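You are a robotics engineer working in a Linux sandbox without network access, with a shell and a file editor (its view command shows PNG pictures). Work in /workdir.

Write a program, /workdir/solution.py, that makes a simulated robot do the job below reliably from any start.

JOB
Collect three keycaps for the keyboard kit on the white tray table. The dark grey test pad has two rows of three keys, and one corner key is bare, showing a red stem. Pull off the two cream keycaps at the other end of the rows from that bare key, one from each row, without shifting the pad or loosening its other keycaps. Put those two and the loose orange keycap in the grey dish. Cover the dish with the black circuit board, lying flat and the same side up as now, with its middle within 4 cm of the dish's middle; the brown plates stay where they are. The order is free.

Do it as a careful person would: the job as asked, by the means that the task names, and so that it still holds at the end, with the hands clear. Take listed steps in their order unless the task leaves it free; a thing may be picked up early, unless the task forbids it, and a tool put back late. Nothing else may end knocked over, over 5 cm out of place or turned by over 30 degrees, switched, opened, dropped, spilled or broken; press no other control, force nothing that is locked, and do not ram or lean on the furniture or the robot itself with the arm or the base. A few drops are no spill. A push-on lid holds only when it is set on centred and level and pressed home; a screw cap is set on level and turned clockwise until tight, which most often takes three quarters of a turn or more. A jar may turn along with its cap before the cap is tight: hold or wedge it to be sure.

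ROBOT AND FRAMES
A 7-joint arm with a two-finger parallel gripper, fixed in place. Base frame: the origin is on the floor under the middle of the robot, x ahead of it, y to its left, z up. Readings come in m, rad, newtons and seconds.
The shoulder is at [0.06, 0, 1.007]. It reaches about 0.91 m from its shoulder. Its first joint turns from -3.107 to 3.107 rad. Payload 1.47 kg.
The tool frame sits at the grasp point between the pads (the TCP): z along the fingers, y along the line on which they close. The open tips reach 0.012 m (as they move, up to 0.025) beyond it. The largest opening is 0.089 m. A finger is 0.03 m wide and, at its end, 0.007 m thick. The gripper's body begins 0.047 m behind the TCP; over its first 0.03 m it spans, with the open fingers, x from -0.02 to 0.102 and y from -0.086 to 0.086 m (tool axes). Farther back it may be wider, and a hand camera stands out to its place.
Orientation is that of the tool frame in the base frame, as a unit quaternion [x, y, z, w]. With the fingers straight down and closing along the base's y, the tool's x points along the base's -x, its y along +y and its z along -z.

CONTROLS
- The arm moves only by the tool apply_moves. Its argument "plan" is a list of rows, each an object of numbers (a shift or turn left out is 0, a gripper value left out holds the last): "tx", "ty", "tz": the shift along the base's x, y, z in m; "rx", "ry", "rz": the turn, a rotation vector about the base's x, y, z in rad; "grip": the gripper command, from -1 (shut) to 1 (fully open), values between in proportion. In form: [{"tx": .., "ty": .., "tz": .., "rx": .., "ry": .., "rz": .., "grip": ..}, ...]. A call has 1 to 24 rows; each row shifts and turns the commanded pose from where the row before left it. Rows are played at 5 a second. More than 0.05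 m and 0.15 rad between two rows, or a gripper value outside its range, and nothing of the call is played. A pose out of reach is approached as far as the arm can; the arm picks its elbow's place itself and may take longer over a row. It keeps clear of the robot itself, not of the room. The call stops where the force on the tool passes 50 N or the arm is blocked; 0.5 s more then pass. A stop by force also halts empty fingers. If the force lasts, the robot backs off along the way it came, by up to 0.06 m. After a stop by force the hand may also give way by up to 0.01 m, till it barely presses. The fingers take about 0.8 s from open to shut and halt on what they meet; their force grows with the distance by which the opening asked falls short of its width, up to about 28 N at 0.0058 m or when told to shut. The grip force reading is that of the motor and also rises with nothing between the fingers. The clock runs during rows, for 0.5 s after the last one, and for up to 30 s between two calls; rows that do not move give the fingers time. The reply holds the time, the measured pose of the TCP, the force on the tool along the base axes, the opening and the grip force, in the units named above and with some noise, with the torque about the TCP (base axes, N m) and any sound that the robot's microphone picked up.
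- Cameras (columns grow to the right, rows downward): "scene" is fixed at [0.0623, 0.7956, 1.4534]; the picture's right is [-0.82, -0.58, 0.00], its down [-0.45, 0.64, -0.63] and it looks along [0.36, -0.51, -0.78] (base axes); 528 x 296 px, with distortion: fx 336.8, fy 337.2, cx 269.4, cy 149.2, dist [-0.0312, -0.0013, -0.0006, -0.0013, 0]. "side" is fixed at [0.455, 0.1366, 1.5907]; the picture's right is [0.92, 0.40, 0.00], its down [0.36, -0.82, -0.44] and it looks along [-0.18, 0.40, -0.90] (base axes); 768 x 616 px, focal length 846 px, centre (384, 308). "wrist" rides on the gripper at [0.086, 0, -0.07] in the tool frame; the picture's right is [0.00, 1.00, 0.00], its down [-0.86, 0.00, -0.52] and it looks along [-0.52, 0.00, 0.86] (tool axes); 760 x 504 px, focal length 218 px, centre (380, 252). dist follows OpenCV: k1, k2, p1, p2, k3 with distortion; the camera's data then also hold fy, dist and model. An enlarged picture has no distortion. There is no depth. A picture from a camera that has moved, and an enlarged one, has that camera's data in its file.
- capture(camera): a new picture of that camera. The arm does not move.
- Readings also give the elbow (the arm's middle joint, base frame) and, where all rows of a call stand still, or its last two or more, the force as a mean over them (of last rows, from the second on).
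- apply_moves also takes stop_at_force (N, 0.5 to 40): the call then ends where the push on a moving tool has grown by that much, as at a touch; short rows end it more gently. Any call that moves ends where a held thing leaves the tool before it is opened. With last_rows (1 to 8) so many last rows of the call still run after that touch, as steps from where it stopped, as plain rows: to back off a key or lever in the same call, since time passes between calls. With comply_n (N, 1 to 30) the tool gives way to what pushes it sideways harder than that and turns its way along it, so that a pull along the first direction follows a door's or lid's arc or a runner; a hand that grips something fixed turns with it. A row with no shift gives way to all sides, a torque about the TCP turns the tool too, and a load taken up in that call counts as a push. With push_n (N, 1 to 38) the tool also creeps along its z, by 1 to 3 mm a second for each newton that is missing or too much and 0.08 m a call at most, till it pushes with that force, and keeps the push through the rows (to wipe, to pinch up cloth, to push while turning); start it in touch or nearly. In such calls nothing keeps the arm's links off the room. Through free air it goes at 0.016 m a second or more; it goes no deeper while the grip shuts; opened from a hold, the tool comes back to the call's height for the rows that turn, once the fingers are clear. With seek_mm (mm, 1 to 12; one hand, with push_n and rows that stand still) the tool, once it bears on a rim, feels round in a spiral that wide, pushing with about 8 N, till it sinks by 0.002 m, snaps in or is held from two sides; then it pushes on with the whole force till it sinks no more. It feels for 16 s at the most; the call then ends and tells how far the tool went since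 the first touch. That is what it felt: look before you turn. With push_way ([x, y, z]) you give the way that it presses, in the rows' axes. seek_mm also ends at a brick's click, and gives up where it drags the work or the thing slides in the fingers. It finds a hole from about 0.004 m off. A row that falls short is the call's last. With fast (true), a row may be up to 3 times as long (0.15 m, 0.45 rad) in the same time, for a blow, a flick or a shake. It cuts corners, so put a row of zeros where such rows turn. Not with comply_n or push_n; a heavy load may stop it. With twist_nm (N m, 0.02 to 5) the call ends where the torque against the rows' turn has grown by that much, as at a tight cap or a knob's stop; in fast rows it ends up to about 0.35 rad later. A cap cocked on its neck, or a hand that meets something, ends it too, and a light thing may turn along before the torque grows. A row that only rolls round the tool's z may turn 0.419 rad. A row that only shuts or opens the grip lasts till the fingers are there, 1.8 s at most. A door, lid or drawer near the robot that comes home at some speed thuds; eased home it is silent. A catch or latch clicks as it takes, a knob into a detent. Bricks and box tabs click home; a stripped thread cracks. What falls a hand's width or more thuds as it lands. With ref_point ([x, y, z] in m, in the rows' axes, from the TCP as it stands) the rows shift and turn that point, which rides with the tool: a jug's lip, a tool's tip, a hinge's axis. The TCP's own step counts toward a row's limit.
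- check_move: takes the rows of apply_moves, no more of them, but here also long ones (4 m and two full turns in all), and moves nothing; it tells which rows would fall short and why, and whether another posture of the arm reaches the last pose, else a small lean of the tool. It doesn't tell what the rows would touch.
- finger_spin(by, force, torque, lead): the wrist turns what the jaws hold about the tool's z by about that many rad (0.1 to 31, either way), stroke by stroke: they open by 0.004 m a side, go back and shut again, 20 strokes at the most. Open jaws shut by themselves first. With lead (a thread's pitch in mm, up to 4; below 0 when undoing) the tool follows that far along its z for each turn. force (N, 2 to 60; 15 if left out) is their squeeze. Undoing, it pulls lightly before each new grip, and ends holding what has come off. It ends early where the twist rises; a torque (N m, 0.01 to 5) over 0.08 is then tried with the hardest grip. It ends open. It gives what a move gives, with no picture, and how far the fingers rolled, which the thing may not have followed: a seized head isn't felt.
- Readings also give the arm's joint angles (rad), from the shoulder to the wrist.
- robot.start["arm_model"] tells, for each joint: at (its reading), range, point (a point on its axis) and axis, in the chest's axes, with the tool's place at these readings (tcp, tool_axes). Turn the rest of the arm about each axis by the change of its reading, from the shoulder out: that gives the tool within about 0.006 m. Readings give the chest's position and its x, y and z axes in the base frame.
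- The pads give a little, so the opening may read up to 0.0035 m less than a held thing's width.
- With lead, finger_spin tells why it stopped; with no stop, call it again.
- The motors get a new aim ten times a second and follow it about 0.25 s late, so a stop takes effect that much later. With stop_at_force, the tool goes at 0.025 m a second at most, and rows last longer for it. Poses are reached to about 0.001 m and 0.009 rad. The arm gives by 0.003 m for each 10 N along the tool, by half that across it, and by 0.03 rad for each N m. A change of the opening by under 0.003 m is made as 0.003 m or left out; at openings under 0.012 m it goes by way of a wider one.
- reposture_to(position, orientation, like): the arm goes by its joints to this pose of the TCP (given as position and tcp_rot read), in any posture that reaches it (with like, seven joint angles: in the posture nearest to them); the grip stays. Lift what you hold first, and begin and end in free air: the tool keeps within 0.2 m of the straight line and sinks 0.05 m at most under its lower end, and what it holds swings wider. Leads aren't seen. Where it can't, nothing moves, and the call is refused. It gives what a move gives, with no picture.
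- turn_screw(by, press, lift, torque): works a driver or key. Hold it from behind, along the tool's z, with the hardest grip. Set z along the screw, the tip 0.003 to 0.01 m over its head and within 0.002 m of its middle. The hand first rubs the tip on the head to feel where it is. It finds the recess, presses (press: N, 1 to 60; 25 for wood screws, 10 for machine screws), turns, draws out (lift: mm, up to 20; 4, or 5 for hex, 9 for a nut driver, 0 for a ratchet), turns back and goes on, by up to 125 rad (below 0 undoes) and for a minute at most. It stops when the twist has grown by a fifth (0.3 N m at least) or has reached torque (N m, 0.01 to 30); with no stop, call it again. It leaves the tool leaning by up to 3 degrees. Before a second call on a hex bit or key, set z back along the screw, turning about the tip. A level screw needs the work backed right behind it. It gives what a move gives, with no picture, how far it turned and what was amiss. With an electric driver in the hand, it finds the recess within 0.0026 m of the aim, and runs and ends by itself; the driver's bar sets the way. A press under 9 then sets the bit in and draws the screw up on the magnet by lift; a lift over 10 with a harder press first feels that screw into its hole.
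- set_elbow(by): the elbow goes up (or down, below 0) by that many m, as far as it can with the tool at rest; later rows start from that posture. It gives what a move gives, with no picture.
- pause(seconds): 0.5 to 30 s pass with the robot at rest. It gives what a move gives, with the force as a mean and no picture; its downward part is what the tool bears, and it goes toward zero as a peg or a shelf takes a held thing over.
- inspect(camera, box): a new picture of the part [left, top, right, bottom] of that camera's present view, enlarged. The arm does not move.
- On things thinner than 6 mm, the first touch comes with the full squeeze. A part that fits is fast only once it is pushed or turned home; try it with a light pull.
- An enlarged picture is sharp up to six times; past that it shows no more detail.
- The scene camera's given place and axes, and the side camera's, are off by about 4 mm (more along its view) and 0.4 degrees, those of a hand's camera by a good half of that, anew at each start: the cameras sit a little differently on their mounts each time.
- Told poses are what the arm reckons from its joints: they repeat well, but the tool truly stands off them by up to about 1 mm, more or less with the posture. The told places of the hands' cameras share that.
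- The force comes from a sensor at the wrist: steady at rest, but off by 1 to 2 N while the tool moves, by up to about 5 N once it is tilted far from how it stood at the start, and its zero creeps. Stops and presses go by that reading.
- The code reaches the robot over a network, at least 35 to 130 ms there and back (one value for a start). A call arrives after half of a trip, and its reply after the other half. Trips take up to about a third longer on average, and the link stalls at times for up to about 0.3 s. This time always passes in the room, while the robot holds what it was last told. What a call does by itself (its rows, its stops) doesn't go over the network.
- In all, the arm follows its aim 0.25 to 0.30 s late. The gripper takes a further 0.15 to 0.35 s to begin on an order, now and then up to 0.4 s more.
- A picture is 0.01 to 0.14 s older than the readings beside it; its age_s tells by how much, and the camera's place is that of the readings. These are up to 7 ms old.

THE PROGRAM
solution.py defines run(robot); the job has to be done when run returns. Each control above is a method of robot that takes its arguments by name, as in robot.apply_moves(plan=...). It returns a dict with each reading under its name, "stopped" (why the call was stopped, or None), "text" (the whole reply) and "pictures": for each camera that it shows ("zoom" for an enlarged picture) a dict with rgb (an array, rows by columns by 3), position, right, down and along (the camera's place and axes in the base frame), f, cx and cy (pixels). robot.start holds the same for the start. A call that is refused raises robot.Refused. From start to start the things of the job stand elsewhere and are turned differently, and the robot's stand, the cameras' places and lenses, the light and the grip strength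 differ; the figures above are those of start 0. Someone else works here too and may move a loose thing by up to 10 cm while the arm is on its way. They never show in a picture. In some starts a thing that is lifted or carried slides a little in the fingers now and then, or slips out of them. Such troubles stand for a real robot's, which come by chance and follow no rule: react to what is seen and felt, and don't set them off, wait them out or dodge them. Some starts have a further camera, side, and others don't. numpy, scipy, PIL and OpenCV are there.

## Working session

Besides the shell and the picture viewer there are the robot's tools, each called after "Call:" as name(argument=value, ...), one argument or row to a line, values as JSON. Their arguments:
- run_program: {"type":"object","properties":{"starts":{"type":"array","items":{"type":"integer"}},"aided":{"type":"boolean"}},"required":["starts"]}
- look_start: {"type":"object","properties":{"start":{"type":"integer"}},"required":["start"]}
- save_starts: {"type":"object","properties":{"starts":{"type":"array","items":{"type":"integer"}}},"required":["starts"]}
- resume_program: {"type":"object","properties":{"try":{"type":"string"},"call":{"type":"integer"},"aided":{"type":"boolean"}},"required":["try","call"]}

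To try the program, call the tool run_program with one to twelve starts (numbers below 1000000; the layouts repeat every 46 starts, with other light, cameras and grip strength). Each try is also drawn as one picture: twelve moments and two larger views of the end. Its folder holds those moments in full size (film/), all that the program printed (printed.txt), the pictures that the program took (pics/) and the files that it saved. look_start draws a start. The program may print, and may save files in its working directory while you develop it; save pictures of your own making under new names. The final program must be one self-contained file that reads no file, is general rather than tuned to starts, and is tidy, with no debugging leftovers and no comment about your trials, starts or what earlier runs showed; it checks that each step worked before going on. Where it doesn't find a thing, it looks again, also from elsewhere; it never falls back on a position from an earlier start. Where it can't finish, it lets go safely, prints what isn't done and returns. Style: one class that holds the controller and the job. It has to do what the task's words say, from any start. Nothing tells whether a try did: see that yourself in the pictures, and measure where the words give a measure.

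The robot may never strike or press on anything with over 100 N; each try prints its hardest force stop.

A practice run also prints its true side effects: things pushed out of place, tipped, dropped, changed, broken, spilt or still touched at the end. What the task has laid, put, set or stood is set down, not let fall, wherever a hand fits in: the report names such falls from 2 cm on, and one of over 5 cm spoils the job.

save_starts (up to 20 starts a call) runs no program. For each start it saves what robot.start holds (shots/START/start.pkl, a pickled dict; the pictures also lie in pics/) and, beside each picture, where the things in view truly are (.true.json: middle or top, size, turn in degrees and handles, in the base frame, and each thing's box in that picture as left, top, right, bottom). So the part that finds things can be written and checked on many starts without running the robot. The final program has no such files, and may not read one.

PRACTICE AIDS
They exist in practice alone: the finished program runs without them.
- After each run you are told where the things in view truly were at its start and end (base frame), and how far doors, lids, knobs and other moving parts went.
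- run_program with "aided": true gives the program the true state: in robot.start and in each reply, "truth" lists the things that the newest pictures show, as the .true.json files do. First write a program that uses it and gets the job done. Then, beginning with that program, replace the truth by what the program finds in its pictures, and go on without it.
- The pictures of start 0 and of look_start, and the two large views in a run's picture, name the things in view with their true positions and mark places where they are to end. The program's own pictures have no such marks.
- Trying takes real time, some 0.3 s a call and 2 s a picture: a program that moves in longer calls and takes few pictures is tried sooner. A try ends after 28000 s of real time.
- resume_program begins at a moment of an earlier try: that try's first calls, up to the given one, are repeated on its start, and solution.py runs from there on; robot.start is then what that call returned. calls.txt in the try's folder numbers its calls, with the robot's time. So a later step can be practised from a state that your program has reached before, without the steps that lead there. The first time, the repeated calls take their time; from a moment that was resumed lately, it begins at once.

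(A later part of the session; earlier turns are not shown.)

```bash
cd /workdir; wc -l dev/sol.py; sed -n 1,420p dev/sol.py
```

```text
1240 dev/sol.py
"""Collect three keycaps in the grey dish and cover the dish with the circuit board."""
import cv2
import numpy as np
from scipy.ndimage import gaussian_filter, gaussian_filter1d
from scipy.optimize import least_squares, minimize
from scipy.spatial.transform import Rotation

UP = np.array([0.0, 0.0, 1.0])
FINGERS_DOWN = Rotation.from_quat([0, 1, 0, 0])
FULL_OPENING = 0.0888
FINGER_WIDTH, FINGER_THICKNESS = 0.030, 0.007

# Shapes in metres, each in its own frame. Heights count from the tray's floor.
TRAY_HALF, TRAY_RIM_WIDTH, TRAY_RIM_HEIGHT = np.array([0.190, 0.245]), 0.012, 0.015
DISH_HALF, DISH_WALL, DISH_HEIGHT, DISH_FLOOR = np.array([0.056, 0.046]), 0.007, 0.018, 0.004
BOARD_WIDTH, BOARD_THICKNESS, BOARD_HEIGHT = 0.076, 0.0016, 0.0076
BOARD_OUTLINE = np.array([
    (93.3, -38), (93.3, -20.3), (89, -20.3), (89, -0.5), (79.8, -0.5), (79.8, 18.3), (51, 18.3),
    (51, 38), (-66, 38), (-66, 18.8), (-51.7, 11.5), (-51.7, -0.3), (-79.5, -0.3),
    (-79.5, -19.5), (-93.3, -19.5), (-93.3, -38)]) / 1000
PLATES_HALF = np.array([0.095, 0.043])
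CAP_WIDTH, CAP_TOP_WIDTH, CAP_HEIGHT = 0.018, 0.014, 0.009

# The pad's frame lies amid the key tops, with x along the rows towards the bare key.
KEY_PITCH, KEY_HEIGHT, PAD_HEIGHT = 0.01905, 0.0135, 0.0165
PAD_HALF, PAD_MIDDLE = np.array([0.05, 0.05]), np.array([0.0, 0.0255, 0.0])
END_KEYS = np.array([(-1, -0.5), (-1, 0.5)]) * KEY_PITCH
OTHER_KEYS = np.array([(0, -0.5), (0, 0.5), (1, 0.5)]) * KEY_PITCH
BARE_KEY = np.array([1, -0.5]) * KEY_PITCH
LEAD_MIDDLE, LEAD_HALF, LEAD_HEIGHT = np.array([0.005, 0.14, 0.0]), np.array([0.03, 0.06]), 0.052


class KeycapJob:
    """The controller, the vision and the steps of the job."""

    def __init__(self, robot):
        self.robot = robot
        self.reading = robot.start
        wrist = self.as_view(robot.start["pictures"]["wrist"])
        self.mount = (self.rotation.inv().apply(wrist["position"] - self.position),
                      self.rotation.inv().as_matrix() @ self.view_axes(wrist))
        self.lens = {key: wrist[key] for key in ("f", "cx", "cy")}
        self.picture_size = wrist["rgb"].shape[1::-1]
        self.camera_fix = np.zeros(6)
        self.level = None
        self.tray = self.plates = self.board = self.dish = self.pad = None
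        self.grasp = self.free_force = None
        self.asked = FULL_OPENING
        self.in_dish = []

    # ------------------------------------------------------------------ geometry

    @staticmethod
    def wrap(angle, period=2 * np.pi):
        return (angle + period / 2) % period - period / 2

    @staticmethod
    def yawed(angle):
        cos, sin = np.cos(angle), np.sin(angle)
        return np.array([[cos, -sin, 0], [sin, cos, 0], [0, 0, 1]])

    @staticmethod
    def yaw_of(axes):
        return np.arctan2(axes[1, 0], axes[0, 0])

    @staticmethod
    def tilt_of(axes):
        return np.arccos(np.clip(axes[2, 2], -1, 1))

    @staticmethod
    def lifted(points, height=0.0):
        """Plane points with a third coordinate."""
        points = np.asarray(points, float)[..., :2]
        return np.concatenate([points, np.full(points.shape[:-1] + (1,), height)], -1)

    @staticmethod
    def rounded_box(half, radius):
        corners = []
        for quarter, sign in enumerate([(1, 1), (-1, 1), (-1, -1), (1, -1)]):
            angle = (quarter + np.linspace(0, 1, 4)) * np.pi / 2
            corners.append((half - radius) * sign + radius * np.c_[np.cos(angle), np.sin(angle)])
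        return np.vstack(corners)

    @staticmethod
    def along_outline(outline, spacing):
        """Evenly spread points of an anticlockwise polygon and their outward normals."""
        points, normals = [], []
        for start, end in zip(outline, np.roll(outline, -1, 0)):
            side, length = end - start, np.linalg.norm(end - start)
            count = max(1, round(length / spacing))
            points.append(start + (np.arange(count)[:, None] + 0.5) / count * side)
            normals.append(np.tile([side[1] / length, -side[0] / length], (count, 1)))
        return np.vstack(points), np.vstack(normals)

    @staticmethod
    def box_distance(points, pose, half):
        """Distance from a rectangle as seen from above, negative inside it."""
        beyond = np.abs((points[..., :2] - pose[0][:2]) @ pose[1][:2, :2]) - half
        return np.linalg.norm(np.maximum(beyond, 0), axis=-1) + np.minimum(beyond.max(-1), 0)

    @staticmethod
    def grid(middle, half, spacing, axes=np.eye(3)):
        steps = np.arange(-round(half / spacing), round(half / spacing) + 1) * spacing
        return middle + steps[None, :, None] * axes[:, 0] + steps[:, None, None] * axes[:, 1]

    @staticmethod
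    def tip_reach(opening):
        """How far the fingertips stand beyond the TCP; they swing on links."""
        return np.sqrt(0.055 ** 2 - (opening / 2 - 0.009) ** 2) - 0.030039

    # -------------------------------------------------------------------- motion

    @property
    def position(self):
        return np.array(self.reading["position"])

    @property
    def rotation(self):
        return Rotation.from_quat(self.reading["tcp_rot"])

    @property
    def opening(self):
        return self.reading["gripper_width"]

    @property
    def heading(self):
        return self.yaw_of((self.rotation * FINGERS_DOWN.inv()).as_matrix())

    @property
    def tips(self):
        return self.position + self.rotation.apply(UP) * self.tip_reach(self.opening)

    @property
    def holding(self):
        return self.opening > self.asked + 0.0008 and self.reading["gripper_force"] > 1.5

    @staticmethod
    def tool(axes):
        """Fingers down on a frame and closing along its y; the camera is on its -x side."""
        return Rotation.from_matrix(axes) * FINGERS_DOWN

    @staticmethod
    def row(shift=(0, 0, 0), turn=(0, 0, 0)):
        return dict(zip(("tx", "ty", "tz", "rx", "ry", "rz"), map(float, (*shift, *turn))))

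    def play(self, rows, **options):
        """Play any number of rows. Returns why they were stopped, or None."""
        for first in range(0, len(rows), 24):
            self.reading = self.robot.apply_moves(plan=rows[first:first + 24], **options)
            if self.reading["stopped"]:
                break
        return self.reading["stopped"]

    def set_opening(self, opening):
        command = float(np.clip(2 * opening / FULL_OPENING - 1, -1, 1))
        self.asked = opening
        self.play([{"grip": command}, self.row()])

    def force(self):
        """The mean force on the resting tool."""
        self.reading = self.robot.pause(seconds=0.5)
        return np.array(self.reading["mean force"])

    def overreach(self, position, pointing=-UP, margin=0.008):
        """How far a place lies beyond what the arm reaches with its fingers pointing so."""
        to_shoulder = self.shoulder() - position + 0.247 * pointing
        along = to_shoulder @ pointing
        return np.hypot(along, np.linalg.norm(to_shoulder - along * pointing) - 0.076) - 0.6488 + margin

    def shoulder(self):
        return np.array(self.robot.start["chest position"]) + [0.06, 0, 0]

    def within_reach(self, position):
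        outward = self.lifted(position - self.shoulder())
        return position - outward / np.linalg.norm(outward) * max(self.overreach(position, margin=0.02), 0)

    def wrist_turn(self, position, heading):
        """The turn to a heading that keeps the last joint in its range, and what it costs."""
        before, after = (np.arctan2(*(place - self.shoulder())[1::-1])
                         for place in (self.position, position))
        joint = self.reading["joint angles"][6] + self.wrap(after - before)
        turns = self.wrap(heading - self.heading) + 2 * np.pi * np.arange(-1, 2)
        costs = np.abs(turns) + 60 * np.maximum(np.abs(joint - turns) - 2.85, 0)
        return turns[np.argmin(costs)], costs.min()

    def easiest(self, position, axes, count=2):
        """Of a frame's equivalent turns about its z, the one the wrist takes most easily."""
        choices = [axes @ self.yawed(2 * np.pi * k / count) for k in range(count)]
        return min(choices, key=lambda choice: self.wrist_turn(position, self.yaw_of(choice))[1])

    def move(self, position, rotation=None, step=0.04, tolerance=0.003, guarded=False):
        """Go straight to a pose. Returns whether it was reached with no touch and nothing lost."""
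        rotation = self.rotation if rotation is None else rotation
        heading = self.yaw_of((rotation * FINGERS_DOWN.inv()).as_matrix())
        held, free = self.holding, np.array(self.reading["ft_force"])
        for attempt in range(4):
            shift, change = position - self.position, rotation * self.rotation.inv()
            slack = tolerance if attempt < 2 else max(tolerance, 0.0015)
            if np.linalg.norm(shift) < slack and change.magnitude() < max(4 * slack, 0.01):
                return True
            turn = (self.wrist_turn(position, heading)[0] if change.magnitude() > 0.05
                    else self.wrap(heading - self.heading))
            lean = (Rotation.from_rotvec(-turn * UP) * change).as_rotvec()
            count = int(max(np.linalg.norm(shift) / step,
                            (abs(turn) + np.linalg.norm(lean)) / 0.14)) + 1
            path = [Rotation.from_rotvec(turn * part * UP) * Rotation.from_rotvec(lean * part)
                    for part in np.linspace(0, 1, count + 1)]
            stop = self.play([self.row(shift / count, (after * before.inv()).as_rotvec())
                              for before, after in zip(path, path[1:])] + [self.row()],
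                             **({"stop_at_force": 4.0} if guarded else {}))
            if self.met_something(stop) or (held and not self.holding):
                return False
            if (free - self.reading["ft_force"]) @ shift > 5 * np.linalg.norm(shift):
                return False
        return (np.linalg.norm(position - self.position) < 0.004
                and (rotation * self.rotation.inv()).magnitude() < 0.04)

    @staticmethod
    def met_something(stop):
        return bool(stop) and "left the tool" not in stop

    def pivot(self, point, turn, shift, count):
        """Turn the tool about a point and shift it, in several rows."""
        arm, step, rows = point - self.position, Rotation.from_rotvec(turn / count), []
        for _ in range(count):
            rows.append(self.row(arm - step.apply(arm) + shift / count, turn / count))
            arm = step.apply(arm)
        self.play(rows)

    def travel(self, position, rotation):
        """Go to a pose with an empty hand: up first, and over everything on the tray."""
        height = max(self.level + 0.085, position[2])
        if self.position[2] < self.level + 0.08:
            self.move(self.within_reach(self.lifted(self.position, self.level + 0.085)))
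        arrived = self.move(self.within_reach(self.lifted(position, height)), rotation)
        return self.move(position, rotation) if position[2] < height else arrived

    def feel(self, direction, distance, step, force=3.0):
        """Advance until something is touched. Returns whether it was."""
        goal = self.position @ direction + distance
        for attempt in range(4):
            left = goal - self.position @ direction
            if left < step:
                break
            count = int(np.ceil(left / step))
            stop = self.play([self.row(direction * left / count)] * count, stop_at_force=force)
            if self.met_something(stop):
                return True
            if not stop:
                break
        return False

    def touch_down(self, surface, normal=UP, doubt=0.004):
        """Lower the tips onto a surface. Returns how far above it they met something."""
        if not self.feel(-normal, (self.tips - surface) @ normal - doubt, 0.002):
            self.feel(-normal, 2 * doubt + 0.001, 0.0006)
        return (self.tips - surface) @ normal

    # ------------------------------------------------------------------ pictures

    @staticmethod
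    def as_view(picture):
        view = {key: np.array(value) if isinstance(value, (list, tuple)) else value
                for key, value in picture.items()}
        view["clear"] = np.ones(view["rgb"].shape[:2], np.uint8)
        return view

    @staticmethod
    def view_axes(view):
        return np.array([view["right"], view["down"], view["along"]]).T

    def corrected(self, view, fix):
        """A view with its camera shifted and turned, in the camera's own axes."""
        axes = self.view_axes(view)
        right, down, along = (axes @ Rotation.from_rotvec(fix[3:]).as_matrix()).T
        return dict(view, position=view["position"] + axes @ fix[:3],
                    right=right, down=down, along=along)

    def project(self, view, points):
        local = (points - view["position"]) @ self.view_axes(view)
        x, y = np.moveaxis(local[..., :2] / np.maximum(local[..., 2:], 0.005), -1, 0)
        if view.get("dist") is not None:
            k1, k2, p1, p2, k3 = view["dist"]
            square = np.minimum(x * x + y * y, 2.0)
            gain = 1 + k1 * square + k2 * square ** 2 + k3 * square ** 3
            x, y = (x * gain + 2 * p1 * x * y + p2 * (square + 2 * x * x),
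                    y * gain + 2 * p2 * x * y + p1 * (square + 2 * y * y))
        return np.stack([view["f"] * x + view["cx"], view.get("fy", view["f"]) * y + view["cy"]], -1)

    def onto_plane(self, view, pixels, pose):
        """Where the rays through pixels of an undistorted view meet a frame's xy plane."""
        rays = self.lifted((pixels - [view["cx"], view["cy"]]) / view["f"], 1.0)
        rays, eye = rays @ self.view_axes(view).T @ pose[1], (view["position"] - pose[0]) @ pose[1]
        return eye[..., :2] - rays[..., :2] * eye[..., 2:] / rays[..., 2:]

    def sample(self, view, points):
        """The colours at a table of points, and which of the points the view shows."""
        image = view["rgb"].astype(np.float32)
        pixels = (self.project(view, points) - 0.5).astype(np.float32)
        stride = np.median(np.linalg.norm(np.diff(pixels, axis=1), axis=-1))
        if stride > 1.3:
            image = cv2.GaussianBlur(image, (0, 0), 0.4 * min(stride, 4))
        return (cv2.remap(image, pixels, None, cv2.INTER_LINEAR, borderMode=cv2.BORDER_REPLICATE),
                cv2.remap(view["clear"], pixels, None, cv2.INTER_NEAREST) > 0)

    def hide(self, view, points):
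        """Mark the part of a view behind a convex body as not seen."""
        pixels = np.clip(self.project(view, points), -20000, 20000).astype(np.int32)
        cv2.fillConvexPoly(view["clear"], cv2.convexHull(pixels), 0)

    def look(self, point=None, radius=None):
        """A wrist picture, enlarged around a point if one is given, with the hand masked."""
        picture = None
        if point is not None:
            right, down, along = (self.rotation.as_matrix() @ self.mount[1]).T
            camera = dict(self.lens, right=right, down=down, along=along,
                          position=self.position + self.rotation.apply(self.mount[0]))
            box = self.zoom_box(camera, point, radius, self.picture_size)
            if box:
                picture = self.robot.inspect(camera="wrist", box=box)["pictures"]["zoom"]
        picture = picture or self.robot.capture(camera="wrist")["pictures"]["wrist"]
        view = self.corrected(self.as_view(picture), self.camera_fix)
        inner, tip = self.opening / 2 - 0.004, self.tip_reach(self.opening) + 0.004
        for side in (1, -1):
            finger = [(x, side * y, z) for x in (-0.019, 0.019) for y, z in (
                (inner, tip), (inner + 0.016, tip), (inner, -0.047), (inner + 0.045, -0.03))]
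            self.hide(view, self.position + self.rotation.apply(finger))
        body = [(x, y, z) for x, z in ((0.038, -0.047), (-0.02, -0.08)) for y in (-0.3, 0.3)]
        self.hide(view, self.position + self.rotation.apply(body))
        return view

    def zoom_box(self, camera, point, radius, size):
        pixels = self.project(camera, point + self.lifted(self.rounded_box(np.full(2, radius), radius)))
        low, high = np.clip(pixels.min(0), 0, size), np.clip(pixels.max(0), 0, size)
        return [int(value) for value in (*low, *high)] if (high - low).min() > 30 else None

    def fixed_views(self, point, radius):
        """Enlarged pictures of a place from whichever fixed cameras the room has."""
        for name, picture in self.robot.start["pictures"].items():
            if name != "wrist":
                camera = self.as_view(picture)
                box = self.zoom_box(camera, point, radius, camera["rgb"].shape[1::-1])
                if box:
                    yield self.as_view(self.robot.inspect(camera=name, box=box)["pictures"]["zoom"])

    def view_from_above(self, point, height, radius, axes=None):
        """Go over a point and look at it from between straight above and the camera's axis."""
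        axes = self.yawed(self.heading) if axes is None else axes
        axes = self.easiest(point, axes, 2)
        self.travel(self.within_reach(point + 0.035 * axes[:, 0] + height * UP), self.tool(axes))
        return self.look(point, radius)

    def surveys(self):
        """Wide pictures of the tray, each from another place."""
        middle, axes = self.tray
        near = np.sign((self.shoulder() - middle) @ axes[:, 1]) * axes[:, 1]
        axes = self.easiest(middle, axes)
        for across, nearer, height, turn in ((0.02, 0.12, 0.24, 0), (0.12, 0.08, 0.2, 0),
                                             (-0.02, 0.1, 0.24, np.pi), (0, -0.05, 0.18, np.pi / 2)):
            place = self.lifted(middle + across * axes[:, 0] + nearer * near, self.level + height)
            self.travel(self.within_reach(place), self.tool(axes @ self.yawed(turn)))
            yield self.look()

    # ------------------------------------------------------------------ outlines

    def match_outline(self, view, outline, middle, half, spacing, yaws, channel, sign, least_seen=0.75):
        """Search a level square for an outline. Returns its score and pose.

        The sign is 1 for a shape darker than its ground, -1 for a lighter one, and 0 for a thin
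        rim that may look either way.
        """
        points, normals = self.along_outline(outline, spacing / 2)
        radius = int(np.linalg.norm(outline, axis=1).max() / spacing) + 2
        places = self.grid(middle, half + radius * spacing, spacing)
        image, seen = self.sample(view, places)
        shade = gaussian_filter(np.log(image[..., channel] + 10), 0.7 if sign else 0.3)
        slope = (cv2.Sobel(shade, -1, 1, 0) + 1j * cv2.Sobel(shade, -1, 0, 1)) / 8
        seen = cv2.erode(seen.astype(np.float32), np.ones((5, 5), np.uint8))
        if sign:
            slope = sign * seen * slope / np.hypot(np.abs(slope), 0.1)
        else:
            sharp = slope * seen - gaussian_filter(slope * seen, 1.5)
            slope = seen * gaussian_filter(sharp ** 2, 0.8) / (gaussian_filter(np.abs(sharp) ** 2, 0.8) + 0.0002)
        fields = [slope.real.astype(np.float32), slope.imag.astype(np.float32), seen]
        best = (-1.0, None)
        for yaw in yaws:
            axes = self.yawed(yaw)
            columns, rows = (np.round(points @ axes[:2, :2].T / spacing).astype(int) + radius).T
            facing = (normals @ [1, 1j] * np.exp(1j * yaw)) ** (1 if sign else 2)
            sums = []
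            for field, weights in zip(fields, (facing.real, facing.imag, 1.0)):
                kernel = np.zeros((2 * radius + 1,) * 2, np.float32)
                np.add.at(kernel, (rows, columns), weights / len(points))
                sums.append(cv2.matchTemplate(field, kernel, cv2.TM_CCORR))
            scores = (sums[0] + sums[1]) / np.maximum(sums[2], least_seen)
            row, column = np.unravel_index(np.argmax(scores), scores.shape)
            if scores[row, column] > best[0]:
                best = (float(scores[row, column]), (places[row + radius, column + radius], axes))
        return best

    def find_edges(self, view, pose, points, normals, reach, channel, sign, thickness):
        """The sharpest step across an outline near each of its points, as pixels."""
        middle, axes = pose
        pixel = np.linalg.norm(middle - view["position"]) / view["f"]
        offsets = np.linspace(-reach, reach, 41)
        facing = ((((view["position"] - middle) @ axes)[:2] - points) * normals).sum(1) > 0
        points = np.c_[points, -thickness * facing]
        across = self.lifted(normals)
        image, seen = self.sample(
            view, middle + (points[:, None] + offsets[:, None] * across[:, None]) @ axes.T)
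        shade = sign * image[..., channel]
        blur = max(1.0, 0.7 * pixel / (offsets[1] - offsets[0]))
        slope = gaussian_filter1d(shade, blur, axis=1, order=1)
        relative = slope / (gaussian_filter1d(image[..., channel], blur, axis=1) + 10) ** 1.3
        peak = np.argmax((relative * np.exp(-0.5 * (offsets / reach) ** 2))[:, 3:-3], 1) + 3
        index, around = np.arange(len(points)), peak[:, None] + np.arange(-3, 4)
        weights = np.maximum(slope[index[:, None], around], 1e-6) ** 2
        found = points + across * ((weights * offsets[around]).sum(1) / weights.sum(1))[:, None]
        outer, inner = (image[index, np.clip(peak + k, 0, 40), channel] + 10 for k in (8, -8))
        good = seen.all(1) & ((outer / inner) ** sign > 1.2)
```

```bash
cd /workdir; sed -n 420,840p dev/sol.py
```

```text
        good = seen.all(1) & ((outer / inner) ** sign > 1.2)
        pixels = self.project(view, middle + found[good] @ axes.T)
        return pixels, points[good], normals[good], seen.all(1).sum()

    def fit_outline(self, views, outline, pose, channel, sign, thickness, freedom):
        """Fit a pose to the edges in views, given how freely it may shift and turn.

        Returns the share of the visible outline that agrees, and the pose.
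        """
        points, normals = self.along_outline(outline, 0.003)
        pixel = np.linalg.norm(pose[0] - views[0]["position"]) / views[0]["f"]
        for reach in np.maximum([0.008, 0.004, 0.002, 0.002], 2.5 * pixel):
            edges = [self.find_edges(view, pose, points, normals, reach, channel, sign, thickness)
                     for view in views]
            if sum(len(edge[0]) for edge in edges) < 20:
                return 0.0, pose

            def moved(change):
                return pose[0] + change[:3], Rotation.from_rotvec(change[3:]).as_matrix() @ pose[1]

            def misfit(change):
                middle, axes = moved(change)
                gaps = []
                for view, (pixels, model, across, _) in zip(views, edges):
                    planes = (middle + model[:, 2:] * axes[:, 2], axes)
                    gaps.append(((self.onto_plane(view, pixels, planes) - model[:, :2]) * across).sum(1))
                return np.r_[np.concatenate(gaps) / (0.15 * reach), change / freedom]

            fit = least_squares(misfit, np.zeros(6), loss="cauchy", x_scale=[0.001] * 3 + [0.01] * 3)
            pose = moved(fit.x)
        return (np.abs(fit.fun[:-6]) < 2.5).sum() / sum(edge[3] for edge in edges), pose

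    # ------------------------------------------------------ tray, board and dish

    def spot_board(self, view, middle, half, spacing, heights):
        """The board's rough pose in a view, searched at several heights, and its score."""
        return max((self.match_outline(view, BOARD_OUTLINE, self.lifted(middle, height), half, spacing,
                                       np.radians(np.arange(0, 360, 6)), 0, 1) for height in heights),
                   key=lambda match: match[0])

    def fit_board(self, views, pose, may_tilt=False):
        tilt = 1.0 if may_tilt else 1e-5
        return self.fit_outline(views, BOARD_OUTLINE, pose, 0, 1, BOARD_THICKNESS,
                                np.array([1, 1, 0.05, tilt, tilt, 1]))

    def board_sightings(self):
        """Places that may hold the board: first by the start pictures, then all round."""
        heights = self.position[2] - np.array([0.31, 0.25, 0.19])
        matches = [self.spot_board(self.as_view(picture), self.shoulder(), 0.8, 0.005, heights)
                   for picture in self.robot.start["pictures"].values()]
        for score, pose in sorted(matches, key=lambda match: -match[0]):
            if score > 0.65:
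                yield pose[0]
        start = np.arctan2(*(self.position - self.shoulder())[1::-1])
        for turn in (0, 0.6, 1.2, 0.3, -0.6, -1.2):
            yield self.lifted(self.shoulder() + 0.45 * self.yawed(start + turn)[:, 0], heights[1])

    def find_tray(self):
        """Find the board, and from it the tray and the height of its floor."""
        height = self.position[2]
        for place in self.board_sightings():
            self.move(self.within_reach(self.lifted(place, height)))
            view = self.look()
            score, pose = self.spot_board(view, place, 0.25, 0.004, place[2] + np.arange(-0.06, 0.07, 0.02))
            if score < 0.7:
                continue
            close = self.look(pose[0], 0.13)
            for _ in range(2):
                agreement, pose = self.fit_board([close], pose)
            if agreement < 0.7:
                continue
            self.board = self.plates = pose
            self.level = pose[0][2] - BOARD_HEIGHT
            if self.spot_tray(view):
                return True
        return False

    def spot_tray(self, view):
        outline = self.rounded_box(TRAY_HALF, 0.012)
        score, pose = self.match_outline(view, outline, self.lifted(self.board[0], self.level + TRAY_RIM_HEIGHT),
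                                         0.2, 0.004, np.radians(np.arange(0, 180, 2)), 2, -1, 0.6)
        if score > 0.45:
            self.tray = pose
        return score > 0.45

    def fit_tray(self, view):
        """Set the tray's rim right where a view shows it."""
        agreement, pose = self.fit_outline([view], self.rounded_box(TRAY_HALF, 0.012), self.tray, 2, -1, 0.0,
                                           np.array([0.003, 0.003, 1e-6, 1e-5, 1e-5, 0.002]))
        if agreement > 0.5:
            self.tray = pose

    def masked(self, view, *bodies):
        """A copy of a view in which the pad and any further convex bodies count as not seen."""
        view = dict(view, clear=view["clear"].copy())
        if self.pad:
            middle, axes = self.pad_case()
            corners = self.rounded_box(PAD_HALF + 0.003, 0.004)
            bodies += (middle + np.vstack([self.lifted(corners, z) for z in (0, -PAD_HEIGHT)]) @ axes.T,)
        for body in bodies:
            self.hide(view, body)
        return view

    def board_body(self, pose):
        return pose[0] + self.lifted(BOARD_OUTLINE * [1.03, 1.08]) @ pose[1].T

    def spot_dish(self, view, middle, half, least_seen=0.75, yaws=np.radians(np.arange(0, 180, 3))):
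        """The score and the pose of the dish's rim near a place in a view."""
        return self.match_outline(
            self.masked(view, self.board_body(self.board)), self.rounded_box(DISH_HALF, 0.01),
            self.lifted(middle, self.level + DISH_HEIGHT), half, 0.0015, yaws, 1, 0, least_seen)

    def track_dish(self, views):
        """Follow the dish into the first of some views that shows it.

        Returns how far it lies from where it was last seen, or None if none does.
        """
        middle, axes = self.dish
        for view in views:
            score, pose = self.spot_dish(view, middle, 0.009, 0.45, self.yaw_of(axes) + np.radians(np.arange(-6, 7, 2)))
            if score < 0.85:
                other_score, other = self.spot_dish(view, middle, 0.13, 0.6)
                if other_score > max(score + 0.05, 0.7):
                    score, pose = other_score, other
            if score > 0.62:
                turn = self.wrap(self.yaw_of(pose[1]) - self.yaw_of(axes), np.pi)
                self.dish = pose[0], axes @ self.yawed(turn)
                return np.linalg.norm(pose[0] - middle) + 0.05 * abs(turn)
        return None

    def views_of_dish(self):
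        """Pictures that need no move, as when something is held."""
        yield self.look()
        yield from self.fixed_views(self.dish[0], 0.2)

    def dish_sightings(self):
        """Places that may hold the dish: the last one, then those that wide pictures suggest."""
        if self.dish:
            yield self.dish
        for view in self.surveys():
            score, pose = self.spot_dish(view, self.tray[0], 0.2)
            if score > 0.6:
                yield pose

    def find_dish(self):
        """Find the dish with a free hand and see what it holds. Returns whether it was found."""
        for self.dish in self.dish_sightings():
            for _ in range(3):
                view = self.view_from_above(self.dish[0], 0.09, 0.1)
                drift = self.track_dish([view])
                if drift is None:
                    break
                if drift < 0.02:
                    self.in_dish = self.dish_contents(view)
                    return True
        return False

    def dish_contents(self, view):
        """The places of the caps in the dish, in its own frame; they are lighter than its floor."""
        places = self.grid(self.dish[0] + (DISH_FLOOR + CAP_HEIGHT - DISH_HEIGHT) * UP, 0.06, 0.0005, self.dish[1])
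        image, seen = self.sample(view, places)
        inside = seen & (self.box_distance(places, self.dish, DISH_HALF) < -0.003)
        red = cv2.morphologyEx(image[..., 0].astype(np.uint8), cv2.MORPH_CLOSE, np.ones((7, 7)))
        red[~inside] = np.median(red[inside])
        colour = self.orangeness(image)
        lighter = np.maximum(np.log((red + 8.0) / (cv2.medianBlur(red, 121) + 8.0)),
                             0.6 * inside * (colour - np.median(colour[inside])))
        scores = cv2.blur(cv2.morphologyEx(lighter, cv2.MORPH_OPEN, np.ones((13, 13))), (23, 23))
        self.last_scores = []
        spots = []
        while scores.max() > 0.25:
            self.last_scores.append(round(float(scores.max()), 2))
            peak = places[scores > scores.max() - 0.01]
            place = peak[np.argmin(np.linalg.norm(peak - np.median(peak, 0), axis=1))]
            spots.append(self.lifted((place - self.dish[0]) @ self.dish[1]))
            scores[np.linalg.norm(places - place, axis=-1) < 0.015] = 0
        return spots

    # ------------------------------------------------------------------- the pad

    @staticmethod
    def redness(image):
        red, green, blue = np.moveaxis(np.log(image + 6), -1, 0)
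        return red - np.maximum(green, blue) - 0.8 * np.abs(green - blue)

    def spot_pad(self, view):
        """The pad's rough pose in a wide view, from a red stem beside light caps on a dark case."""
        spacing = 0.001
        places = self.grid(self.lifted(self.tray[0], self.level + PAD_HEIGHT + KEY_HEIGHT), 0.28, spacing)
        image, seen = self.sample(view, places)
        seen &= self.box_distance(places, self.tray, TRAY_HALF) < 0.02
        red = cv2.GaussianBlur(self.redness(image), (0, 0), 1.2) * seen
        shade = np.log(cv2.blur(image.mean(2), (7, 7)) + 10)
        case = np.array([(x, y) for x in np.arange(-0.03, 0.031, 0.01) for y in (0.028, 0.058)]
                        + [(x, y) for x in (-0.036, 0.036) for y in np.arange(-0.01, 0.03, 0.01)])
        turns = np.array([self.yawed(yaw) for yaw in np.radians(np.arange(0, 360, 3))])
        layout = np.einsum("aij,nj->ani", turns[:, :2, :2], np.vstack([OTHER_KEYS, case]) - BARE_KEY)
        best = (1.0, None)
        for row, column in np.argwhere((red == cv2.dilate(red, np.ones((9, 9)))) & (red > 0.25)):
            for nudge in self.grid(np.zeros(3), 0.002, 0.002).reshape(-1, 3):
                index = np.round((layout + nudge[:2]) / spacing).astype(int) + (column, row)
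                index = np.clip(index, 0, len(shade) - 1)
                caps, dark = np.split(shade[index[..., 1], index[..., 0]], [len(OTHER_KEYS)], 1)
                scores = ((caps.min(1) + caps.mean(1)) / 2 - np.percentile(dark, 90, axis=1)
                          + min(red[row, column], 0.5))
                if scores.max() > best[0]:
                    axes = turns[np.argmax(scores)]
                    best = (scores.max(), (places[row, column] + nudge - axes @ self.lifted(BARE_KEY), axes))
        return best[1]

    def find_legends(self, view):
        """The pixels of the digits that a view shows on the pad, and their keys."""
        spacing = 0.00015
        places = self.grid(self.pad[0], 0.042, spacing, self.pad[1])
        image, seen = self.sample(view, places)
        shade = cv2.GaussianBlur(image.mean(2), (0, 0), 1.0)
        paper = cv2.morphologyEx(shade, cv2.MORPH_CLOSE, cv2.getStructuringElement(cv2.MORPH_ELLIPSE, (17, 17)))
        ink = 1 - shade / (paper + 1)
        count, labels, stats, _ = cv2.connectedComponentsWithStats((ink > 0.22).astype(np.uint8))
        light, digits = np.percentile(paper, 90), []
        for label in range(1, count):
            width, height = stats[label, 2:4] * spacing
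            if 0.0025 < width < 0.008 and 0.0045 < height < 0.009 and stats[label, 4] * spacing ** 2 > 4e-6:
                blot = cv2.dilate((labels == label).astype(np.uint8), np.ones((5, 5), np.uint8)) > 0
                ground = paper[blot]
                if ground.min() > 0.6 * ground.max() and ground.mean() > 0.45 * light and seen[blot].all():
                    digits.append(np.average(places[blot], 0, np.maximum(ink[blot] - 0.08, 0)))
        keys = np.vstack([END_KEYS, OTHER_KEYS])
        offsets = ((np.reshape(digits, (-1, 3)) - self.pad[0]) @ self.pad[1])[:, None, :2] - keys
        pairs = max((np.argwhere(np.linalg.norm(offsets - shift, axis=2) < 0.003)
                     for shift in offsets.reshape(-1, 2) if np.linalg.norm(shift) < KEY_PITCH / 2),
                    key=len, default=np.zeros((0, 2), int))
        return self.project(view, np.reshape(digits, (-1, 3))[pairs[:, 0]]), keys[pairs[:, 1]]

    def fit_pad(self, sightings):
        """Fit the pad's pose together with the wrist camera's true place on its mount.

        Returns the usual misfit of the digits, the pose and the change to the camera.
        """
        def moved(change):
            return self.pad[0] + change[6:9], Rotation.from_rotvec(change[9:]).as_matrix() @ self.pad[1]

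        def misfit(change):
            gaps = [self.onto_plane(self.corrected(view, change[:6]), pixels, moved(change)) - keys
                    for view, pixels, keys in sightings]
            return np.r_[np.vstack(gaps).ravel() / 0.0002,
                         (self.camera_fix + change[:6]) / ([0.002] * 3 + [0.004] * 3)]

        fit = least_squares(misfit, np.zeros(12), x_scale=0.001)
        fit = least_squares(misfit, fit.x, x_scale=0.001, loss="cauchy", f_scale=1.5)
        return 0.0002 * np.median(np.abs(fit.fun[:-6])), moved(fit.x), fit.x[:6]

    def measure_pad(self):
        """Look at the keys from three sides; this also calibrates the wrist camera."""
        middle, yaw = self.pad[0], self.yaw_of(self.pad[1])
        side = min((1, -1), key=lambda side: self.wrist_turn(middle, yaw)[1]
                   + 9 * self.crosses_stop(middle, yaw, side * np.pi))
        sightings = []
        for turn, height in ((0, 0.12), (0, 0.06), (np.pi / 2, 0.06), (np.pi, 0.06)):
            self.travel(self.within_reach(middle + height * UP), self.tool(self.yawed(yaw + side * turn)))
            view = self.look(middle, 0.05)
            pixels, keys = self.find_legends(view)
            if len(keys) >= 3:
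                sightings.append((view, pixels, keys))
        if len(sightings) < 3:
            return False
        misfit, pose, change = self.fit_pad(sightings)
        if misfit > 0.0004:
            return False
        self.pad = pose
        self.camera_fix = self.camera_fix + change
        self.feel_pad_height()
        return True

    def feel_pad_height(self):
        """Touch the pad's case, since no picture tells how high the camera sits on the hand."""
        middle, axes = self.pad
        spot, normal = middle + axes @ (-0.012, 0.034, -KEY_HEIGHT), axes[:, 2]
        self.set_opening(0)
        if self.travel(spot + (0.025 + self.tip_reach(0)) * normal, self.tool(self.easiest(spot, axes))):
            error = self.touch_down(spot, normal, 0.006) + 0.0002
            if abs(error) < 0.006:
                self.pad = middle + error * UP, axes
                self.camera_fix[:3] -= error * self.mount[1][2]
            self.move(self.position + 0.03 * normal)
        self.set_opening(0.06)

    def crosses_stop(self, position, heading, turn):
        """Whether the last joint would meet its stop in a turn that starts at a heading."""
        joint = self.wrap(np.arctan2(*(position - self.shoulder())[1::-1]) - heading - np.pi)
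        return abs(joint - turn) > np.pi

    def track_pad(self, view, least):
        """Follow a small shift of the pad in a close view. Returns whether it is still there."""
        pixels, keys = self.find_legends(view)
        if len(keys) < least:
            return False
        shifts = self.onto_plane(view, pixels, self.pad) - keys
        shift = np.median(shifts, axis=0)
        if np.linalg.norm(shift) > 0.005 or np.median(np.linalg.norm(shifts - shift, axis=1)) > 0.0008:
            return False
        self.pad = self.pad[0] + self.pad[1] @ self.lifted(shift), self.pad[1]
        return True

    def find_pad(self):
        """Find and measure the pad. Returns a close view of its keys, or None."""
        if self.pad:
            view = self.view_from_above(self.pad[0], 0.08, 0.05, self.pad[1])
            if self.track_pad(view, 3):
                return view
        for wide in self.surveys():
            self.pad = self.spot_pad(wide)
            if self.pad and self.measure_pad():
                return self.view_from_above(self.pad[0], 0.08, 0.05, self.pad[1])
        self.pad = None
        return None

    def capped_ends(self, view):
        """The end keys whose red stems do not show."""
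        def red_area(key):
            stem = self.pad[0] + self.pad[1] @ self.lifted(key, -0.006)
            image, _ = self.sample(view, self.grid(stem, 0.007, 0.0005, self.pad[1]))
            return (self.redness(image) > 0.35).sum() * 0.0005 ** 2

        return [key for key in END_KEYS if red_area(key) < 0.3 * red_area(BARE_KEY)]

    def plan_pull(self, capped, failed):
        """Choose an end key, the free side of it that the hand leans to, and the lean.

        Beside another cap, only a strong lean lets one finger past the top edge while the other
        gets below the skirt. That finger should stand well inside the case, or the pad tips.
        """
        along, across, normal = self.pad[1].T
        options = []
        for key in capped:
            top, side = self.pad[0] + self.pad[1] @ self.lifted(key), np.sign(key[1])
            leans = [26] if len(capped) == 2 else [15, 12, 9]
            ways = [(side * across, -along, lean, 0.6 * (1 - side) + (leans[0] - lean) / 3) for lean in leans]
            for outward, aside, lean, cost in ways + [(-along, side * across, 26, 1 + 0.5 * side)]:
                lean = np.radians(lean)
                pointing = -np.cos(lean) * normal - np.sin(lean) * outward
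                finger = top + np.array([(0.02, -0.008), (0.02, 0.022), (0, 0.022)]) @ [outward, aside]
                cost += 1000 * max(self.overreach(top - 0.035 * pointing, pointing), 0)
                cost += 300 * max(0.004 - self.box_distance(finger, self.dish, DISH_HALF).min(), 0)
                cost += sum(0.8 for old, way in failed if (old == key).all() and way @ outward > 0.9)
                options.append((cost, key, outward, aside, lean))
        return min(options, key=lambda option: option[0])[1:]

    def pinch_cap(self, key, outward, aside, lean):
        """Pinch a seated cap with a leaning hand whose lower fingertip stands on the pad's case.

        Returns whether the cap is held.
        """
        normal, opening = self.pad[1][:, 2], 0.0225
        tilt = Rotation.from_rotvec(lean * np.cross(normal, outward))
        pointing, closing = tilt.apply(-normal), tilt.apply(outward)
        middle = (CAP_WIDTH - CAP_TOP_WIDTH) / 4 * np.cos(lean) + CAP_HEIGHT / 2 * np.sin(lean)
        corner = middle + opening / 2 + FINGER_THICKNESS
        depth = (KEY_HEIGHT - corner * np.sin(lean)) / np.cos(lean) + 0.0006

        def tips():
            return (self.pad[0] + self.pad[1] @ self.lifted(key) + 0.007 * aside
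                    + middle * closing + depth * pointing)

        def short_of(distance):
            return tips() - (distance + self.tip_reach(opening)) * pointing

        axes = np.array([aside, np.cross(normal, aside), normal]).T
        rotation = tilt * self.tool(min((axes, axes @ self.yawed(np.pi)), key=lambda choice: (
            self.wrist_turn(tips(), self.yaw_of(choice))[1] + 5 * (choice[:, 0] @ aside < 0))))
        self.set_opening(opening)
        if not (self.move(short_of(0.03), rotation, step=0.02, tolerance=0.0015)
                and self.track_pad(self.look(self.pad[0], 0.045), 2)
                and self.move(short_of(depth + 0.003), rotation, 0.008, 0.0007, guarded=True)):
            return False
        self.free_force = self.force()
        error = self.touch_down(tips(), -pointing, 0.005)
        if not -0.004 < error < 0.003:
            return False
        self.play([self.row(((opening - CAP_WIDTH) / 2 * np.tan(lean) + 0.0002) * pointing)])
        self.set_opening(0.011)
        if 0.0145 < self.opening < 0.0205:
            return True
        self.set_opening(opening)
        return False

    def rock_cap_loose(self, outward):
        """Bear on the case and lever the pinched cap until it pops, then draw it off its stem.

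        Returns whether it hangs free of the pad.
        """
        normal, cap = self.pad[1][:, 2], self.tips
        axis, closing = np.cross(normal, outward), self.rotation.apply([0, 1, 0])
        heel = cap + (self.opening / 2 + FINGER_THICKNESS) * np.sign(closing @ outward) * closing
        self.play([self.row(-0.0012 * normal)] * 3)
        angle = 0.0
        for step in np.radians([4, 2, 2, 2]):
            self.pivot(heel, step * axis, np.zeros(3), 3)
            angle += step
            if "pop" in self.reading["text"] or not self.holding:
                break
        self.play([self.row(0.003 * normal)])
        self.pivot(cap + 0.003 * normal, -angle * axis, 0.002 * normal, 3)
        for rise in (0.0015, 0.0035):
            self.play([self.row(rise / 2 * normal)] * 2)
            if not self.holding:
                return False
            if (self.force() - self.free_force) @ normal < -1.6:
                self.feel(-normal, (self.tips - cap) @ normal + 0.001, 0.001, force=5.0)
                return False
        return True

    def pull_cap(self, capped, failed):
        """Pull one end cap. Returns whether it hangs in the upright hand, clear of the keys."""
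        key, outward, aside, lean = self.plan_pull(capped, failed)
        failed.append((key, outward))
        if not (self.pinch_cap(key, outward, aside, lean) and self.rock_cap_loose(outward)):
            if self.holding:
                self.set_opening(0.0225)
            self.move(self.position - 0.025 * self.rotation.apply(UP), step=0.008)
            return False
```

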